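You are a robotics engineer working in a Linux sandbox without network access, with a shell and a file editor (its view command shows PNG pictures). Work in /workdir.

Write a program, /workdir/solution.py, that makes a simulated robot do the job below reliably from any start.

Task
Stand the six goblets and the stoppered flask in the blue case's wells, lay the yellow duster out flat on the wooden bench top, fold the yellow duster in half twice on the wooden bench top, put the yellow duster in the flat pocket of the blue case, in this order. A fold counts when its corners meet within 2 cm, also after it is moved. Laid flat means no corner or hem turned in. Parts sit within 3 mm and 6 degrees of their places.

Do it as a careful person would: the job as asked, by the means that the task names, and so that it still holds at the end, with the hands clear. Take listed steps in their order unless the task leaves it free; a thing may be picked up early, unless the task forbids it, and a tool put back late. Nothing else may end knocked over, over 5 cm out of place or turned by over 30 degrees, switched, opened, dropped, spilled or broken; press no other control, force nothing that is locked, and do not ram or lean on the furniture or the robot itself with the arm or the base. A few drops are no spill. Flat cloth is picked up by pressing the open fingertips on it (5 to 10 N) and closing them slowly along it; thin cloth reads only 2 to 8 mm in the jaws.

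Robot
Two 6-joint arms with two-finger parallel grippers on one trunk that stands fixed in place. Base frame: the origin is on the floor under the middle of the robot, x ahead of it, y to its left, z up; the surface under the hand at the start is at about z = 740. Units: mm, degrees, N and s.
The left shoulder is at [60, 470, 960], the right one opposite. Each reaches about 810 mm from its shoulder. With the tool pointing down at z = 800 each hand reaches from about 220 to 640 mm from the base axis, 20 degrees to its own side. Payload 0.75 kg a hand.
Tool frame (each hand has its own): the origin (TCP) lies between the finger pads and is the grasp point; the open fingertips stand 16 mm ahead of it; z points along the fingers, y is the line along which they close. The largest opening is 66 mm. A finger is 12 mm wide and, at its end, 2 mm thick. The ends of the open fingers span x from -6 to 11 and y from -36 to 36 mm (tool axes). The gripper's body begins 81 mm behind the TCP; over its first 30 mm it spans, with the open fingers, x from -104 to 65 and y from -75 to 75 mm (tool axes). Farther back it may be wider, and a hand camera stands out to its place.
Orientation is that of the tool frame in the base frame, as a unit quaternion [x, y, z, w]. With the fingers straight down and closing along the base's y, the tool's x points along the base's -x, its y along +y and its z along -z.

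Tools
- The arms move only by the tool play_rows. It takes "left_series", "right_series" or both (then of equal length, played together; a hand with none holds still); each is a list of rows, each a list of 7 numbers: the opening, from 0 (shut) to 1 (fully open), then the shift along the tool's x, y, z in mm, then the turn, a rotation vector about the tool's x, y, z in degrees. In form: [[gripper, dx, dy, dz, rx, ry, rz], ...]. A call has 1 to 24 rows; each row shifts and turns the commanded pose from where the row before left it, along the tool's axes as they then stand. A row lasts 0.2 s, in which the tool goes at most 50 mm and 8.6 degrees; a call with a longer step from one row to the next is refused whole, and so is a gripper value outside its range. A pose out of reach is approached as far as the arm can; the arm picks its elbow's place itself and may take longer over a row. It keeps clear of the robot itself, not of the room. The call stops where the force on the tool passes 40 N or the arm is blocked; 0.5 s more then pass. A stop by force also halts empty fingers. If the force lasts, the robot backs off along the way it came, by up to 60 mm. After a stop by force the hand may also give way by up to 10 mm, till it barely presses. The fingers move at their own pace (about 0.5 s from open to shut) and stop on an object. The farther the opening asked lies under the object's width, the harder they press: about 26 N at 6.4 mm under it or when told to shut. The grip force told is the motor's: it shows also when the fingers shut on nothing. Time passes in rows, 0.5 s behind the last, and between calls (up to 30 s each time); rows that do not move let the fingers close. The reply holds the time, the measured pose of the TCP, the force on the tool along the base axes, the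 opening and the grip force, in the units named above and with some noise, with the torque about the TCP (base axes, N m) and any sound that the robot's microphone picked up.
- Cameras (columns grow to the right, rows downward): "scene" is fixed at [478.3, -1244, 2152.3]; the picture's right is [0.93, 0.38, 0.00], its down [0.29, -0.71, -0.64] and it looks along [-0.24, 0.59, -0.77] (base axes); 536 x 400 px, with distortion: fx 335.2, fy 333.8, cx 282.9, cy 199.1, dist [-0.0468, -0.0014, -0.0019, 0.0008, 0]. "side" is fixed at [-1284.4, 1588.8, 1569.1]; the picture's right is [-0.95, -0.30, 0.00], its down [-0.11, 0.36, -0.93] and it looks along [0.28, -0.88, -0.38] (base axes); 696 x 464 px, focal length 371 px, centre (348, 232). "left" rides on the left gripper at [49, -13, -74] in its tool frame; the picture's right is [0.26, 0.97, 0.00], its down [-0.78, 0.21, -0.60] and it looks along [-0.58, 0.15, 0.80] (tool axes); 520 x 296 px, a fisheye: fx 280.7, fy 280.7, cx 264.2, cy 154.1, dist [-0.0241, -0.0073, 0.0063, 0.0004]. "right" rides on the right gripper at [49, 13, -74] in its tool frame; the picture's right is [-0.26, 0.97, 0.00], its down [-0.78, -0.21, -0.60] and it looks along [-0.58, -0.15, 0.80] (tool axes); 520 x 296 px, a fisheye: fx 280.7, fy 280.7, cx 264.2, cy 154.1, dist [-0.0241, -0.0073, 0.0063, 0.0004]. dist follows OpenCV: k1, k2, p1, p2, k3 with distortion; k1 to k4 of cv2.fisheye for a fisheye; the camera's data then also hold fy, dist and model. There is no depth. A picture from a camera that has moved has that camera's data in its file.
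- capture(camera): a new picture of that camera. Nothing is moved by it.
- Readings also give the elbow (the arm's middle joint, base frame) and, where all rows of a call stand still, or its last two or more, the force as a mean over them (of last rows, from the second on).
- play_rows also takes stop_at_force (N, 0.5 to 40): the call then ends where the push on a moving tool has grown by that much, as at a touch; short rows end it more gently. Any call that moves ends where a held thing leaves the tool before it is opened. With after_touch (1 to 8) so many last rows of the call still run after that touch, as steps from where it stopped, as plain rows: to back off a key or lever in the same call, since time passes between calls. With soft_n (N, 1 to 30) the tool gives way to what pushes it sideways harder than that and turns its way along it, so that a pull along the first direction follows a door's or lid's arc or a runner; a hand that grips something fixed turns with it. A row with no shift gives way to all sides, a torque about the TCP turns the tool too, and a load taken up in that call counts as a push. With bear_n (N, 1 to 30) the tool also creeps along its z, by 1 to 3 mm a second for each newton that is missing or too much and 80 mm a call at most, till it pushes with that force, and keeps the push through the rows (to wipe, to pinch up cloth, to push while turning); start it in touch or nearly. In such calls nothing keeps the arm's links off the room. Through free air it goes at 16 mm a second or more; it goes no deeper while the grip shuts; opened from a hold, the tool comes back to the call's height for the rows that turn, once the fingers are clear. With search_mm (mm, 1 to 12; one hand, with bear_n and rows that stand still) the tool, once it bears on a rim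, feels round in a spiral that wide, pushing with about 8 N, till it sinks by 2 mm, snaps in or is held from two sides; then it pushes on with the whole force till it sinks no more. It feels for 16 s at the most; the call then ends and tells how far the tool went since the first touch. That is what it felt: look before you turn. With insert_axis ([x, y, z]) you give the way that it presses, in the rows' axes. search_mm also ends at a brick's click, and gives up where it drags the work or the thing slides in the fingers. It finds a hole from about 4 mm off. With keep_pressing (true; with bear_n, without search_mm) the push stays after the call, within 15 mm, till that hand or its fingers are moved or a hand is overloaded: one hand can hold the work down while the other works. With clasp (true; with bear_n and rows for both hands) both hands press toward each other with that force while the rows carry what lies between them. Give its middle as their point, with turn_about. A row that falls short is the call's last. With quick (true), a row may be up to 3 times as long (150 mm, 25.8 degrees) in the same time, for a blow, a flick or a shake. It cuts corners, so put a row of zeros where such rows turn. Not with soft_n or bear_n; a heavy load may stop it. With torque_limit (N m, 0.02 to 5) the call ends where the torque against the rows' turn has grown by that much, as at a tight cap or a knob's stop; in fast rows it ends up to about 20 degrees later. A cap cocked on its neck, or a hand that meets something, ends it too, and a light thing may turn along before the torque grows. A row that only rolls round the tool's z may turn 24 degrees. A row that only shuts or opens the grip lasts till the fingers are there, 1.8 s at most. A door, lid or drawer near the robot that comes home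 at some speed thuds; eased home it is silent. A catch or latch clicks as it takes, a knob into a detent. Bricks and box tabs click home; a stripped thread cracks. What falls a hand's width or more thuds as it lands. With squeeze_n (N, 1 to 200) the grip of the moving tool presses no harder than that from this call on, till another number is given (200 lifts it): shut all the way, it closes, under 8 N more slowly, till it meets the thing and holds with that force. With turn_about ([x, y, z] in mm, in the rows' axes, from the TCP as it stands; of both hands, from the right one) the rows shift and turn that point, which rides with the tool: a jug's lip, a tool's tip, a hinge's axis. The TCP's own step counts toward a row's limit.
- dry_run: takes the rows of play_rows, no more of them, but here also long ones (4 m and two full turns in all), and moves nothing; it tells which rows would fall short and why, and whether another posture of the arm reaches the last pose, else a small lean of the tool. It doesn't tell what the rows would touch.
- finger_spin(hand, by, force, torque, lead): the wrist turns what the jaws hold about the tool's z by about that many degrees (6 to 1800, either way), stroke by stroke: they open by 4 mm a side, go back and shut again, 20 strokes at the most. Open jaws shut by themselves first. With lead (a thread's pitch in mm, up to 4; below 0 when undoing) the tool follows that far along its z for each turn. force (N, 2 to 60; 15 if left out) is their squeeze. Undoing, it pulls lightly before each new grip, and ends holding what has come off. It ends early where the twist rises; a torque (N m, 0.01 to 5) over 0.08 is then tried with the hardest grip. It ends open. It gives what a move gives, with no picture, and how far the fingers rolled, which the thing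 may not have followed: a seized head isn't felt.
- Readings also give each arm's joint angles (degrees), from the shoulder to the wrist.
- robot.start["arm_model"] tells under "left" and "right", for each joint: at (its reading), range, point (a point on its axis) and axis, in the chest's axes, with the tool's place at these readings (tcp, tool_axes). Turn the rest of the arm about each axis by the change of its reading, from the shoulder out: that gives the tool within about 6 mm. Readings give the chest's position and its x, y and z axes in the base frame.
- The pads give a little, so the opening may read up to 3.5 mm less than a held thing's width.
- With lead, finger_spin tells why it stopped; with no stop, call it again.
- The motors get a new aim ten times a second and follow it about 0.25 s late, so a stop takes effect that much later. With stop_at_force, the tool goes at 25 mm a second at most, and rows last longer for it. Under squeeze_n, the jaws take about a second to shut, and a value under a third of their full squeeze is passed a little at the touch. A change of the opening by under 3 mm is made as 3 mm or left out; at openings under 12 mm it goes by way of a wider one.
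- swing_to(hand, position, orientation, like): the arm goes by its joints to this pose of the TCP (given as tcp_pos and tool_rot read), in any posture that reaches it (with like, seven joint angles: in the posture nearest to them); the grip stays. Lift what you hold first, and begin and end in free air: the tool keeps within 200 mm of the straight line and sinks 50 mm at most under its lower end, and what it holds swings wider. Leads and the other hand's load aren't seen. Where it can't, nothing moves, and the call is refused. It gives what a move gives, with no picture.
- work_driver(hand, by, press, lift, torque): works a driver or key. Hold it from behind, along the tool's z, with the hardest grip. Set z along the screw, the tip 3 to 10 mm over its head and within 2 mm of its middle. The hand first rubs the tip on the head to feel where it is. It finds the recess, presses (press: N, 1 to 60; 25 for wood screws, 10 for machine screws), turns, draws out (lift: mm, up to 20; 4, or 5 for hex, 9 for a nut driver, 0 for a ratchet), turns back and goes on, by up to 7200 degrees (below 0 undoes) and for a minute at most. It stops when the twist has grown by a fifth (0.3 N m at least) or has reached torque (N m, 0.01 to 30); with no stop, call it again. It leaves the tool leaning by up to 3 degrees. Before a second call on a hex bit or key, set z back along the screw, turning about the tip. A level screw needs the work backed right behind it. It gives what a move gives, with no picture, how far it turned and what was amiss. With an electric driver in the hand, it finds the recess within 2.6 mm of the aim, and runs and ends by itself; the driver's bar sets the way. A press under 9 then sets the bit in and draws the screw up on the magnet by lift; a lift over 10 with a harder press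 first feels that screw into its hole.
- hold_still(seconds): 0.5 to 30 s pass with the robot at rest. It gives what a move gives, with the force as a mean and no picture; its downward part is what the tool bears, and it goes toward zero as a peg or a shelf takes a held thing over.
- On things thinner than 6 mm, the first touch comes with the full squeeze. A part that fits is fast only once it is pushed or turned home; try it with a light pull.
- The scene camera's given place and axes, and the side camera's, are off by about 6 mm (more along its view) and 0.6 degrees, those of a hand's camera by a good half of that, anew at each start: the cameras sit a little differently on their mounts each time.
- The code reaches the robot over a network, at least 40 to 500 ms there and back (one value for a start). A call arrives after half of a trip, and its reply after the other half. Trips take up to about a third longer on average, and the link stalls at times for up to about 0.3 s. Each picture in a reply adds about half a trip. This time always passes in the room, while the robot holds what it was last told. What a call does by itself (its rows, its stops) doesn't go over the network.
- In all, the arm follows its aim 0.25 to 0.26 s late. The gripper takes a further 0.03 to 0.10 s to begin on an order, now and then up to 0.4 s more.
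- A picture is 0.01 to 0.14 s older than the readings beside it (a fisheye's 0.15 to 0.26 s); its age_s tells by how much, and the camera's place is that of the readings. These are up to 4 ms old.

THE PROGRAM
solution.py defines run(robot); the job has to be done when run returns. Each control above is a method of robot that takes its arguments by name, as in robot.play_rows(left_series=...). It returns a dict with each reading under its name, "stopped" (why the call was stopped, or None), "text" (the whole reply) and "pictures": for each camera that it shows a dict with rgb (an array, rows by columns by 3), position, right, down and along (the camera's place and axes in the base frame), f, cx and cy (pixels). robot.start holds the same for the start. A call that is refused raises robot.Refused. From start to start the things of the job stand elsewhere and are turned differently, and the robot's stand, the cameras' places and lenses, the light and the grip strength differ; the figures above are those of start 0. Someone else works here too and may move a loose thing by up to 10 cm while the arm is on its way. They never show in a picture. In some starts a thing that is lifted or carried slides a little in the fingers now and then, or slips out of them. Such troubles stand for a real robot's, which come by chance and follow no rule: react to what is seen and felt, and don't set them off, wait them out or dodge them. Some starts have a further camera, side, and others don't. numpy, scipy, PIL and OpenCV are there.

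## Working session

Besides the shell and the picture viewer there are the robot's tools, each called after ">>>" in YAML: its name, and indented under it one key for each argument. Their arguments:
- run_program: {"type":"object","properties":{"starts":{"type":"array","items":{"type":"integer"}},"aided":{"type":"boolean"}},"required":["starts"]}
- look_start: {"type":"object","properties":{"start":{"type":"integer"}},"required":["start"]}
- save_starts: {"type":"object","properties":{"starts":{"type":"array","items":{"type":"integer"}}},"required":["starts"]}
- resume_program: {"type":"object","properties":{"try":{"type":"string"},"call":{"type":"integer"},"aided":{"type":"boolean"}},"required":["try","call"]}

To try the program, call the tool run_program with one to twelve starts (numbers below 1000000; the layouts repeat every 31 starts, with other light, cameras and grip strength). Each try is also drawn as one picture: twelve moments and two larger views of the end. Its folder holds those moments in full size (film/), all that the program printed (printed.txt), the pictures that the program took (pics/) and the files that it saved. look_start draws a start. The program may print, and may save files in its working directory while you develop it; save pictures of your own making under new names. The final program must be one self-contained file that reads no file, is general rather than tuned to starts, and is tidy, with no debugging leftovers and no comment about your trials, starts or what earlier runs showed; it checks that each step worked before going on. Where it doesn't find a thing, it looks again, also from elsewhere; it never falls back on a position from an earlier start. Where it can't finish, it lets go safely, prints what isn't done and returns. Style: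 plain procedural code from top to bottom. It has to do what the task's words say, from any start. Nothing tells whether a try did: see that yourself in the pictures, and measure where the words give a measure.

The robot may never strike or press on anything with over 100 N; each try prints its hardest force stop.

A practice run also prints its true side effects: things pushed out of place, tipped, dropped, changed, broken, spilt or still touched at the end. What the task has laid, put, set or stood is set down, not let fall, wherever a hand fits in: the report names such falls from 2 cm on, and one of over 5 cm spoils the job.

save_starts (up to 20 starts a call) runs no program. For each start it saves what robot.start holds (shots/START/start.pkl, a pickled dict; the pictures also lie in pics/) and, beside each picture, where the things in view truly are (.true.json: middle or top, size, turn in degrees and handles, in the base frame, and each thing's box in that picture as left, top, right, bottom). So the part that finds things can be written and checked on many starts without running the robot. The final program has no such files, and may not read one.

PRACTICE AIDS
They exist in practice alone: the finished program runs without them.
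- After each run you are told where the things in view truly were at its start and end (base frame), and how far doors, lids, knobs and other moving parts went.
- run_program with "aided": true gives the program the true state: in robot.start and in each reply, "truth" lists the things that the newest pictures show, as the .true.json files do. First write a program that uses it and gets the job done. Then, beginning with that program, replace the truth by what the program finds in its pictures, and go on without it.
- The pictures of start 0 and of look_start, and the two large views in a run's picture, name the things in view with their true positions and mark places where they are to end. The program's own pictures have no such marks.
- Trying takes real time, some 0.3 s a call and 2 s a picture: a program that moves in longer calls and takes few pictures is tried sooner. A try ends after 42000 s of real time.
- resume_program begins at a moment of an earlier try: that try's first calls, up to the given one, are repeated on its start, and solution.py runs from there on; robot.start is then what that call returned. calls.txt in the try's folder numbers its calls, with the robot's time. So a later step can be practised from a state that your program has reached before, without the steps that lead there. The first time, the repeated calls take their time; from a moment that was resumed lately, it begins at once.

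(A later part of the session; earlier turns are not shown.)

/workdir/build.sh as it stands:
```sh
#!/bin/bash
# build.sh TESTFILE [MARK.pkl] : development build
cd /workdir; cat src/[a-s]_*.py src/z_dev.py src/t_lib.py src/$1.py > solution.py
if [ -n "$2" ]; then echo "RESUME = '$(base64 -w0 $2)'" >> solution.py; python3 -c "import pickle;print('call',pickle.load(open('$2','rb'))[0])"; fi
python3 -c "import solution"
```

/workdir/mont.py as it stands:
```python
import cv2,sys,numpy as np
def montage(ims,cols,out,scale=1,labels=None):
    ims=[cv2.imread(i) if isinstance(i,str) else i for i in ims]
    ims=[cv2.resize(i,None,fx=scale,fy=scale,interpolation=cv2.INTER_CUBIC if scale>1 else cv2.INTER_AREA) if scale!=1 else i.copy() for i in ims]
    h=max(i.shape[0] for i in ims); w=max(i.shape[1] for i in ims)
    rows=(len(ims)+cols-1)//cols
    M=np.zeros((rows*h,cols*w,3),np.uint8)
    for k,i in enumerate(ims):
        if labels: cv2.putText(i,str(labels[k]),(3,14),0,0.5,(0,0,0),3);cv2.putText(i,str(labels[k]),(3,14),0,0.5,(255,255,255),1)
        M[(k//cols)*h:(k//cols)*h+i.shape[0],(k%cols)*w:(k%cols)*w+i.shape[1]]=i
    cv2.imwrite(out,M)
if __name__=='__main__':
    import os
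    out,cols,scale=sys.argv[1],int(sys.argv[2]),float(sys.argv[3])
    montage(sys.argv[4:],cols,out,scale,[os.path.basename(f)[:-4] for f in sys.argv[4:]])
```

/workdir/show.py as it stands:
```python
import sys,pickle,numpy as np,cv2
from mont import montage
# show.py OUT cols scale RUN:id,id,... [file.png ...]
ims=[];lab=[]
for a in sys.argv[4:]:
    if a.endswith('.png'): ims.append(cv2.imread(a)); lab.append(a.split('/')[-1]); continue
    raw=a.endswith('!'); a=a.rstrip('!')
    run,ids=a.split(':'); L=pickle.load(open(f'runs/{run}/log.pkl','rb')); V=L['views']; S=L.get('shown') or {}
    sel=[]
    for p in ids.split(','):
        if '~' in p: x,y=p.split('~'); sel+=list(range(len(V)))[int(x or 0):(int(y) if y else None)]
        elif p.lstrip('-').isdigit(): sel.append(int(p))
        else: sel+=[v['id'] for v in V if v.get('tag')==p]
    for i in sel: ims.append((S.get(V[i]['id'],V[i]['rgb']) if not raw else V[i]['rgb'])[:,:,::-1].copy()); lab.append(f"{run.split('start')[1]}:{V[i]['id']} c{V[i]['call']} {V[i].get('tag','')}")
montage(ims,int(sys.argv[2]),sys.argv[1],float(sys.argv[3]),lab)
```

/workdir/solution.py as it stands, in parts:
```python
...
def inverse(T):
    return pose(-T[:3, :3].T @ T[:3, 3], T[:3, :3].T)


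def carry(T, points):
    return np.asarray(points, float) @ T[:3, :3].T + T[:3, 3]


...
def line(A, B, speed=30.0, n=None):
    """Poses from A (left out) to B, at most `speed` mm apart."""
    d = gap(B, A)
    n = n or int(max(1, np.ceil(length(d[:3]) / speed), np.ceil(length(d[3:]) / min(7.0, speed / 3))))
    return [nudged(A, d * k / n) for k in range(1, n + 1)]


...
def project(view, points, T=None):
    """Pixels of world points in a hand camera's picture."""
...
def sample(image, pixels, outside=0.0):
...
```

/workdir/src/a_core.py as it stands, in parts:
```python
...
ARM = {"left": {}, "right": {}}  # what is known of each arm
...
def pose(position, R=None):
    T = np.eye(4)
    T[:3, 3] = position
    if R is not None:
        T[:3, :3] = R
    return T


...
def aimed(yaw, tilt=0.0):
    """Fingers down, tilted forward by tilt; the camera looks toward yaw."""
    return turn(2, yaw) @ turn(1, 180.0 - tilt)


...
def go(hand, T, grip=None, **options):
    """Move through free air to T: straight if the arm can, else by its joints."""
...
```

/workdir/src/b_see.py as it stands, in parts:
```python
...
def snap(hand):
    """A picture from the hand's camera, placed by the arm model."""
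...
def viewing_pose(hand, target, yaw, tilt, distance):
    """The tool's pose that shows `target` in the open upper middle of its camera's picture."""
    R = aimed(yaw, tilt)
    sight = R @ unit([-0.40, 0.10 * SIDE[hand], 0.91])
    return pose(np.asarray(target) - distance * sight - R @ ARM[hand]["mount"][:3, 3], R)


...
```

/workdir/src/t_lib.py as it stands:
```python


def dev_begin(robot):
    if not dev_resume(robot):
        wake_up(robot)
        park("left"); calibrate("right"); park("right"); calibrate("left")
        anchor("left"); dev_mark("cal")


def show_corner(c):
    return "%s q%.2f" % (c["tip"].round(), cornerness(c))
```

>>> run_program:
  starts: [5,17]
  aided: true

```text
start 5: the program ran to its end; ended at 196 s after 110 calls; force stops 0; side effects: none; picture: runs/011_start5/film.png
truly, at the start (base frame, mm): small goblet middle [320.0, -175.0, 782.0], turned -90.0 degrees; small goblet middle [544.0, -304.0, 782.0], turned 91.0 degrees; small goblet middle [402.0, -183.0, 782.0], turned 148.0 degrees; small goblet middle [356.0, -273.0, 782.0], turned -117.0 degrees; small goblet middle [473.0, -201.0, 782.0], turned 78.0 degrees; small goblet middle [460.0, -260.0, 782.0], turned -90.0 degrees; engraved flask middle [555.0, -175.0, 805.0], turned -90.0 degrees; flask stopper middle [523.0, -251.0, 771.0], turned -90.0 degrees; yellow duster middle [470.0, 350.0, 756.0], its own corners [[368.0, 333.0, 741.0], [398.0, 370.0, 766.0], [571.0, 409.0, 741.0], [481.0, 261.0, 741.0]], 28% lying open; wooden bench top top [630.0, 110.0, 740.0], turned 90.0 degrees; flat pocket of the blue case top [385.0, -17.0, 756.0], turned 90.0 degrees; goblet set board middle [445.0, -110.0, 753.0], turned -90.0 degrees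; blue presentation case middle [445.0, -17.0, 767.0], turned -90.0 degrees
truly, at the end (base frame, mm): small goblet middle [320.0, -175.0, 782.0], turned -90.0 degrees; small goblet middle [544.0, -304.0, 782.0], turned 91.0 degrees; small goblet middle [402.0, -183.0, 782.0], turned 148.0 degrees; small goblet middle [356.0, -273.0, 782.0], turned -117.0 degrees; small goblet middle [473.0, -201.0, 782.0], turned 78.0 degrees; small goblet middle [460.0, -260.0, 782.0], turned -90.0 degrees; engraved flask middle [555.0, -175.0, 805.0], turned -90.0 degrees; flask stopper middle [523.0, -251.0, 771.0], turned -90.0 degrees; yellow duster middle [371.0, 229.0, 748.0], its own corners [[434.0, 91.0, 741.0], [285.0, 121.0, 745.0], [317.0, 382.0, 741.0], [379.0, 338.0, 743.0]], 40% lying open; wooden bench top top [630.0, 110.0, 740.0], turned 90.0 degrees; flat pocket of the blue case top [385.0, -17.0, 756.0], turned 90.0 degrees; blue presentation case middle [445.0, -17.0, 767.0], turned -90.0 degrees; goblet set board middle [445.0, -110.0, 753.0], turned -90.0 degrees

start 17: the program ran to its end; ended at 178 s after 107 calls; force stops 0; side effects: none; picture: runs/011_start17/film.png
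truly, at the start (base frame, mm): small goblet middle [320.0, -225.0, 782.0], turned -90.0 degrees; small goblet middle [311.0, -358.0, 782.0], turned 180.0 degrees; small goblet middle [404.0, -243.0, 782.0], turned 144.0 degrees; small goblet middle [371.0, -340.0, 782.0], turned -104.0 degrees; small goblet middle [487.0, -251.0, 782.0], turned 25.0 degrees; small goblet middle [484.0, -310.0, 782.0], turned -179.0 degrees; engraved flask middle [554.0, -250.0, 805.0], turned 174.0 degrees; flask stopper middle [531.0, -328.0, 771.0], turned 126.0 degrees; yellow duster middle [562.0, 282.0, 757.0], its own corners [[493.0, 233.0, 741.0], [484.0, 312.0, 741.0], [657.0, 304.0, 741.0], [585.0, 189.0, 741.0]], 29% lying open; wooden bench top top [630.0, 60.0, 740.0], turned 90.0 degrees; flat pocket of the blue case top [385.0, -67.0, 756.0], turned 90.0 degrees; goblet set board middle [445.0, -160.0, 753.0], turned -90.0 degrees; blue presentation case middle [445.0, -67.0, 767.0], turned -90.0 degrees
truly, at the end (base frame, mm): small goblet middle [320.0, -225.0, 782.0], turned -90.0 degrees; small goblet middle [311.0, -358.0, 782.0], turned 180.0 degrees; small goblet middle [404.0, -243.0, 782.0], turned 144.0 degrees; small goblet middle [371.0, -340.0, 782.0], turned -104.0 degrees; small goblet middle [487.0, -251.0, 782.0], turned 25.0 degrees; small goblet middle [484.0, -310.0, 782.0], turned -179.0 degrees; engraved flask middle [554.0, -250.0, 805.0], turned 174.0 degrees; flask stopper middle [531.0, -328.0, 771.0], turned 126.0 degrees; yellow duster middle [389.0, 181.0, 746.0], its own corners [[484.0, 326.0, 746.0], [374.0, 292.0, 741.0], [295.0, 85.0, 762.0], [319.0, 124.0, 742.0]], 44% lying open; wooden bench top top [630.0, 60.0, 740.0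], turned 90.0 degrees; flat pocket of the blue case top [391.0, -59.0, 756.0], turned 86.0 degrees; blue presentation case middle [451.0, -63.0, 767.0], turned -94.0 degrees; goblet set board middle [445.0, -160.0, 753.0], turned -90.0 degrees
```

```bash
cd /workdir; for s in 5 17; do grep -v "view [0-9]* \(left\|right\)\|MARK" runs/011_start$s/log.txt | sed 's/array//g; s/ {}//' | cut -c1-210; done; python3 show.py v/a.png 5 0.8 011_start5:map 011_start17:map; python3 -c "
import pickle
L=pickle.load(open('runs/011_start17/log.pkl','rb')); last=None
for c in L['calls']:
    t=[(x['centre'],x.get('turn')) for x in c[4] or [] if 'presentation' in x['name'] and 'blue pres' in x['name']]
    if t and t!=last: print(c[0],t); last=t
"
```

```text
[34 48s] map view 14 n 5 area 21094.0 open 0.28
[34 48s] round 0 open 0.28 top 793.0 corners [[364.0, 335.0, 741.0], [393.0, 372.0, 766.0], [566.0, 412.0, 741.0], [477.0, 264.0, 741.0]] sides [54, 179, 173, 134]
[34 48s] pair [363. 336.] q0.45 [567. 436.] q0.50
[37 54s] pinch left [386. 332.] yaw -23 down [ 0.6  0.4 -1.4 -0.1 -0.  -0.1] [-2.6  0.8 10.4]
[38 57s]  shut [ 2.   2.  -1.3  0.  -0.1  0. ] width 2.0
[50 76s] map view 17 n 3 area 36926.0 open 0.48
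[50 76s] round 1 open 0.48 top 782.0 corners [[293.0, 116.0, 748.0], [303.0, 269.0, 761.0], [482.0, 371.0, 741.0], [487.0, 198.0, 741.0]] sides [154, 207, 173, 211]
[50 76s] pair [291. 115.] q0.57 [473. 180.] q0.17
[54 86s] pinch right [301. 132.] yaw 61 down [-1.3  1.5 -1.2  0.2 -0.3  0.6] [ -3.7 -10.1   9.1]
[55 89s]  shut [-6.9  5.2 -1.2  0.6 -0.2  0.5] width 1.7
[60 97s] pinch left [471. 200.] yaw -83 down [ 0.2 -0.4 -1.3 -0.1 -0.1  0.1] [-5.6  4.   9.8]
[61 103s]  shut [ 1.4 -3.3 -1.6 -0.6 -0.5 -0. ] width 1.3
[66 114s] stretch [ 1.6 26.5  0.1] span 210 [(1.2, ([ 5.3, -2.6,  1.4])), (1.7, ([ 2.4,  4.7, -4.3]))]
[67 118s] stretch [-0.7 25.6 -1.4] span 235 [(1.2, ([ 8.4, -3.6,  3.4])), (1.7, ([ 2.8,  6. , -2.8]))]
[68 122s] stretch [-0.9  9.1 -0.1] span 244 [(1.2, ([ 8.4, -3.4,  3.4])), (1.7, ([ 2.8,  6.6, -1.8]))]
[71 124s] hanging open 0.13 top 1098.0 corners [[321.0, 134.0, 1079.0], [325.0, 184.0, 853.0], [329.0, 442.0, 891.0], [323.0, 393.0, 1029.0]] sides [232, 261, 147, 264]
[84 145s] map view 19 n 2 area 31489.0 open 0.4
[84 145s] round 2 open 0.4 top 779.0 corners [[469.0, 145.0, 745.0], [334.0, 185.0, 741.0], [360.0, 446.0, 741.0], [422.0, 401.0, 743.0]] sides [140, 262, 77, 261]
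[84 145s] pair [333. 183.] q0.70 [359. 445.] q0.75
[87 151s] pinch left [351. 195.] yaw 33 down [-0.2 -2.1 -1.5 -0.  -0.2 -0.3] [-0.  -0.5 10.7]
[88 156s]  shut [ 0.3 -2.  -1.5 -0.1 -0.3 -0.1] width 0.0
[94 164s] map view 20 n 1 area 31059.0 open 0.4
[94 164s] round 3 open 0.4 top 779.0 corners [[464.0, 143.0, 741.0], [331.0, 175.0, 741.0], [357.0, 442.0, 741.0], [419.0, 397.0, 743.0]] sides [136, 268, 77, 259]
[94 164s] pair [330. 176.] q0.58 [356. 441.] q0.71
[97 171s] pinch left [346. 188.] yaw 38 down [ 1.5 -0.  -1.8  0.1 -0.2  0.5] [-0.9  1.9 10.3]
[98 179s]  shut [ 2.1 -1.2 -1.7 -0.3 -0.5  0.3] width 2.0
[110 195s] map view 23 n 3 area 31037.0 open 0.4
[110 195s] round 4 open 0.4 top 778.0 corners [[431.0, 93.0, 741.0], [282.0, 123.0, 745.0], [312.0, 384.0, 741.0], [374.0, 340.0, 743.0]] sides [152, 263, 76, 253]
[110 195s] pair [281. 123.] q0.64 [312. 384.] q0.72
[110 195s] real time 379
[30 37s] map view 12 n 5 area 22259.0 open 0.29
[30 37s] round 0 open 0.29 top 792.0 corners [[490.0, 238.0, 741.0], [480.0, 317.0, 741.0], [653.0, 311.0, 741.0], [583.0, 195.0, 741.0]] sides [80, 173, 136, 102]
[30 37s] pair [585. 198.] q0.47 [679. 334.] q0.55
[33 42s] pinch left [578. 217.] yaw -76 down [ 3.3 -0.3  1.8 -0.3 -0.8 -0. ] [-10.5   5.5   9.7]
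[34 46s]  shut [ 4.9 -2.2  2.  -0.6 -1.2 -0.3] width 1.9
[46 63s] map view 15 n 3 area 42631.0 open 0.54
[46 63s] round 1 open 0.54 top 766.0 corners [[418.0, 296.0, 741.0], [568.0, 246.0, 741.0], [465.0, 60.0, 741.0], [334.0, 54.0, 741.0]] sides [159, 213, 131, 256]
[46 63s] pair [294.  88.] q0.37 [420. 298.] q0.59
[50 74s] pinch right [313.  96.] yaw 23 down [-0.1  4.  -5.2  0.7 -0.5 -0.1] [-4.4 -9.5  9.4]
[51 77s]  shut [ 3.6  3.6 -5.2  1.  -0.5 -0.2] width 2.2
[56 84s] pinch left [431. 277.] yaw -64 down [ 2.2 -0.8  0.5 -0.1 -0.6  0.3] [-0.  -0.1 10.4]
[57 89s]  shut [ 3.5 -0.3  0.7 -0.1 -0.8  0.4] width 1.9
[62 99s] stretch [ 5.  27.1  0.4] span 242 [(1.5, ([ 5.6, -3.6,  1.6])), (2.2, ([ 9.4, 20.2,  7.1]))]
[63 102s] stretch [-0.5  5.7  0.8] span 247 [(1.5, ([ 8.9, -6. ,  4.2])), (2.2, ([ 6.8, 15.4,  4.6]))]
[66 104s] hanging open 0.13 top 1102.0 corners [[315.0, 351.0, 1088.0], [358.0, 252.0, 850.0], [320.0, 91.0, 936.0], [339.0, 101.0, 1051.0]] sides [262, 186, 117, 254]
[79 124s] map view 17 n 2 area 34384.0 open 0.44
[79 124s] round 2 open 0.44 top 778.0 corners [[398.0, 356.0, 747.0], [351.0, 249.0, 741.0], [468.0, 60.0, 773.0], [449.0, 101.0, 741.0]] sides [117, 225, 55, 261]
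[79 124s] pair [460.  43.] q0.18 [352. 251.] q0.63
[83 133s] pinch right [468.  57.] yaw 59 down [ 5.1  5.6 34.   1.3 -1.7  0.8] [-0.3 -0.4 14.3]
[84 138s]  shut [ 6.3  3.5 37.3  1.3 -1.1  0.1] width 0.0
[93 150s] map view 19 n 2 area 33675.0 open 0.43
[93 150s] round 3 open 0.43 top 778.0 corners [[398.0, 356.0, 747.0], [351.0, 249.0, 741.0], [472.0, 83.0, 766.0], [449.0, 101.0, 741.0]] sides [117, 207, 38, 261]
[93 150s] pair [456.  54.] q0.14 [352. 252.] q0.60
[96 156s] pinch left [464.  68.] yaw -119 down [ 6.   2.   1.1 -0.5 -0.3  0.6] [-2.5  4.6  9. ]
[97 164s]  shut [ 6.3 -0.4  1.1 -0.7 -0.7  0.3] width 4.8
[107 178s] map view 21 n 2 area 33679.0 open 0.44
[107 178s] round 4 open 0.44 top 772.0 corners [[480.0, 331.0, 746.0], [371.0, 296.0, 741.0], [294.0, 88.0, 762.0], [318.0, 127.0, 742.0]] sides [115, 223, 50, 261]
[107 178s] pair [275.  85.] q0.31 [373. 298.] q0.61
[107 178s] real time 372
1 [([445.0, -67.0, 767.0], None)]
81 [([447.0, -59.0, 767.0], None)]
82 [([450.0, -47.0, 771.0], None)]
83 [([450.0, -48.0, 767.0], None)]
84 [([449.0, -49.0, 767.0], None)]
94 [([449.0, -50.0, 767.0], None)]
95 [([451.0, -62.0, 767.0], None)]
96 [([451.0, -63.0, 767.0], None)]
```

View /workdir/v/a.png

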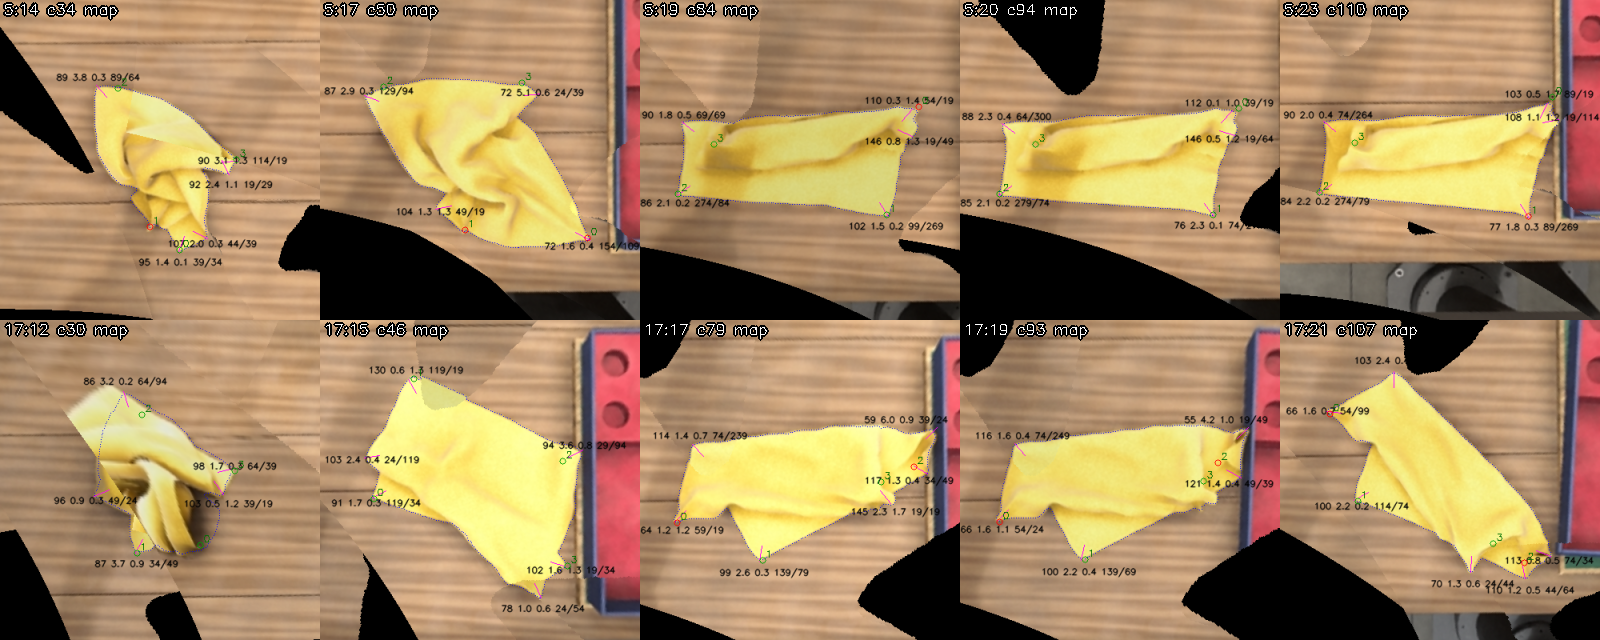

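```bash
cd /workdir
cat > src/t_measure.py <<'EOF'


def main(robot):
    dev_begin(robot)
    P = [430, 150, 930]
    go("left", pose(P, aimed(-40)), grip=36)
    go("right", viewing_pose("right", [430, 150, 1010], 62, 72, 380), rest=1)
    for yaw in (-118, -73, -28, 17, 62):
        go("left", pose(P, aimed(yaw)), rest=2); snap("right")["tag"] = "gripper"
    go("right", viewing_pose("right", [430, 150, 960], 62, 72, 215), rest=1)
    for yaw, w in ((62, 66), (62, 36), (62, 0), (-28, 0), (-28, 66), (-118, 66)):
        go("left", pose(P, aimed(yaw)), grip=w, rest=4); v = snap("right"); v["tag"] = "gripper"; v["other"] = ARM["left"]["width"]
EOF
./build.sh t_measure runs/011_start5/mark_cal.pkl
```

```text
call 30
```

>>> resume_program:
  try: "011_start5"
  call: 30
  aided: true

```text
start 5: the program ran to its end; ended at 81 s after 25 calls; force stops 0; side effects: none; picture: runs/012_start5/film.png
truly, at the start (base frame, mm): small goblet middle [320.0, -175.0, 782.0], turned -90.0 degrees; small goblet middle [544.0, -304.0, 782.0], turned 91.0 degrees; small goblet middle [402.0, -183.0, 782.0], turned 148.0 degrees; small goblet middle [356.0, -273.0, 782.0], turned -117.0 degrees; small goblet middle [473.0, -201.0, 782.0], turned 78.0 degrees; small goblet middle [460.0, -260.0, 782.0], turned -90.0 degrees; engraved flask middle [555.0, -175.0, 805.0], turned -90.0 degrees; flask stopper middle [523.0, -251.0, 771.0], turned -90.0 degrees; yellow duster middle [470.0, 350.0, 756.0], its own corners [[368.0, 333.0, 741.0], [398.0, 370.0, 766.0], [571.0, 409.0, 741.0], [481.0, 261.0, 741.0]], 28% lying open; wooden bench top top [630.0, 110.0, 740.0], turned 90.0 degrees; flat pocket of the blue case top [385.0, -17.0, 756.0],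 turned 90.0 degrees; goblet set board middle [445.0, -110.0, 753.0], turned -90.0 degrees; blue presentation case middle [445.0, -17.0, 767.0], turned -90.0 degrees
truly, at the end (base frame, mm): small goblet middle [320.0, -175.0, 782.0], turned -90.0 degrees; small goblet middle [544.0, -304.0, 782.0], turned 91.0 degrees; small goblet middle [402.0, -183.0, 782.0], turned 148.0 degrees; small goblet middle [356.0, -273.0, 782.0], turned -117.0 degrees; small goblet middle [473.0, -201.0, 782.0], turned 78.0 degrees; small goblet middle [460.0, -260.0, 782.0], turned -90.0 degrees; engraved flask middle [555.0, -175.0, 805.0], turned -90.0 degrees; flask stopper middle [523.0, -251.0, 771.0], turned -90.0 degrees; yellow duster middle [470.0, 350.0, 756.0], its own corners [[368.0, 333.0, 741.0], [398.0, 370.0, 766.0], [571.0, 409.0, 741.0], [481.0, 261.0, 741.0]], 28% lying open; wooden bench top top [630.0, 110.0, 740.0], turned 90.0 degrees; flat pocket of the blue case top [385.0, -17.0, 756.0], turned 90.0 degrees; blue presentation case middle [445.0, -17.0, 767.0], turned -90.0 degrees; goblet set board middle [445.0, -110.0, 753.0], turned -90.0 degrees; goblet set leaflet middle [754.0, -103.0, 873.0], turned -89.0 degrees
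```

```bash
cd /workdir && cat runs/012_start5/log.txt | cut -c1-200; cat > ortho.py <<'EOF'
from solution import *
from mont import montage
def ortho(v,axis,sign,off=0,rng=(-150,150,-260,30),s=1.5):
    """plane through the left tool's z and its `axis`"""
    T=v['tools']['left']
    a,z=np.meshgrid(np.arange(rng[0],rng[1],1/s),np.arange(rng[2],rng[3],1/s))
    P=np.zeros(a.shape+(3,)); P[...,axis]=a; P[...,1-axis]=off; P[...,2]=z
    im=sample(v['rgb'].astype(np.float32),project(v,carry(T,P)))
    im=(255*(im/255)**0.6).astype(np.uint8)[:,:,::-1].copy()
    for g in range(-300,301,20 if s>3 else 50):
        cv2.line(im,(int((g-rng[0])*s),0),(int((g-rng[0])*s),9999),(0,200,255),1); cv2.putText(im,str(g),(int((g-rng[0])*s)+2,im.shape[0]-4),0,0.4,(0,0,255),1)
        cv2.line(im,(0,int((g-rng[2])*s)),(9999,int((g-rng[2])*s)),(0,200,255),1); cv2.putText(im,str(g),(2,int((g-rng[2])*s)-2),0,0.4,(0,0,255),1)
    return im
if __name__=='__main__':
    V=pickle.load(open('runs/012_start5/log.pkl','rb'))['views']
    for v in V: print(v['id'],carry(inverse(v['tools']['left']),v['T'][:3,3]).round())
    montage([ortho(V[0],1,1),ortho(V[2],0,1),ortho(V[4],1,1),ortho(V[1],0,1),ortho(V[3],0,1),V[2]['rgb'][::-1,::-1,::-1].copy()],3,'v/a.png',1)
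EOF
python3 ortho.py
```

```text
[55 80s] real time 35
0 [-378.  -35.  -40.]
1 [-242. -293.  -39.]
2 [  37. -377.  -38.]
3 [ 291. -242.  -42.]
4 [376.  39. -37.]
5 [212.  20.  -9.]
6 [212.  19. -10.]
7 [212.  21. -10.]
8 [  21. -212.   -9.]
9 [  21. -212.   -7.]
10 [-212.  -21.   -8.]
```

View /workdir/v/a.png

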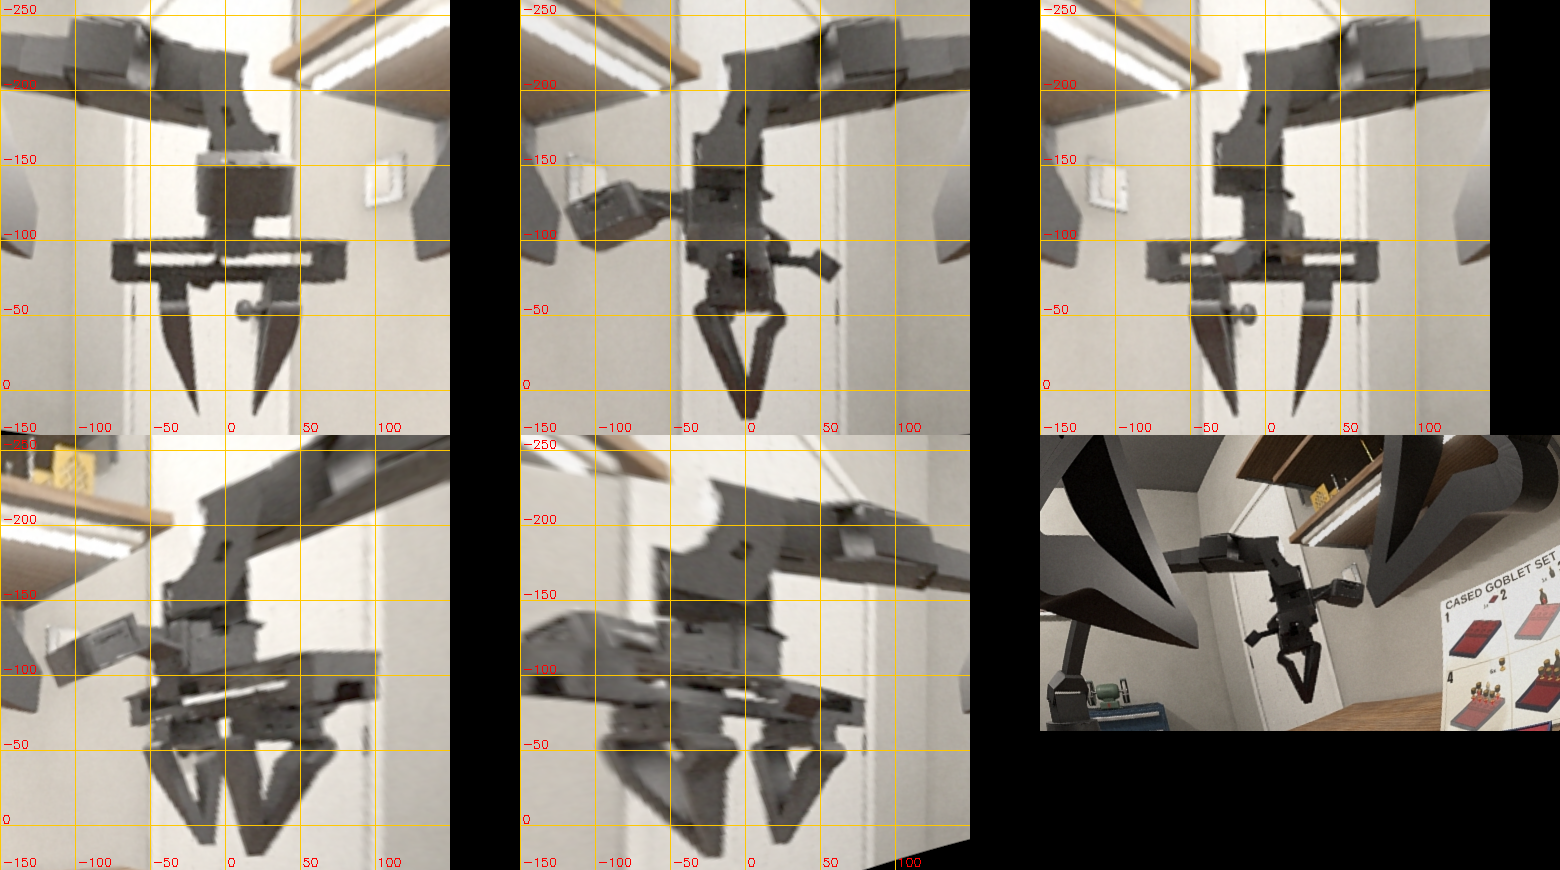

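```bash
cd /workdir && python3 -c "
from ortho import *
V=pickle.load(open('runs/012_start5/log.pkl','rb'))['views']
print([v.get('other') for v in V])
r=(-80,80,-100,25)
montage([ortho(V[5],1,1,0,r,3.2),ortho(V[6],1,1,0,r,3.2),ortho(V[7],1,1,0,r,3.2),ortho(V[8],0,1,0,r,3.2),ortho(V[9],0,1,-40,r,3.2),ortho(V[10],1,1,0,r,3.2)],3,'v/a.png',1)
"
```

```text
[None, None, None, None, None, 66.0, 36.0, 0.0, 0.0, 65.8, 65.8]
```

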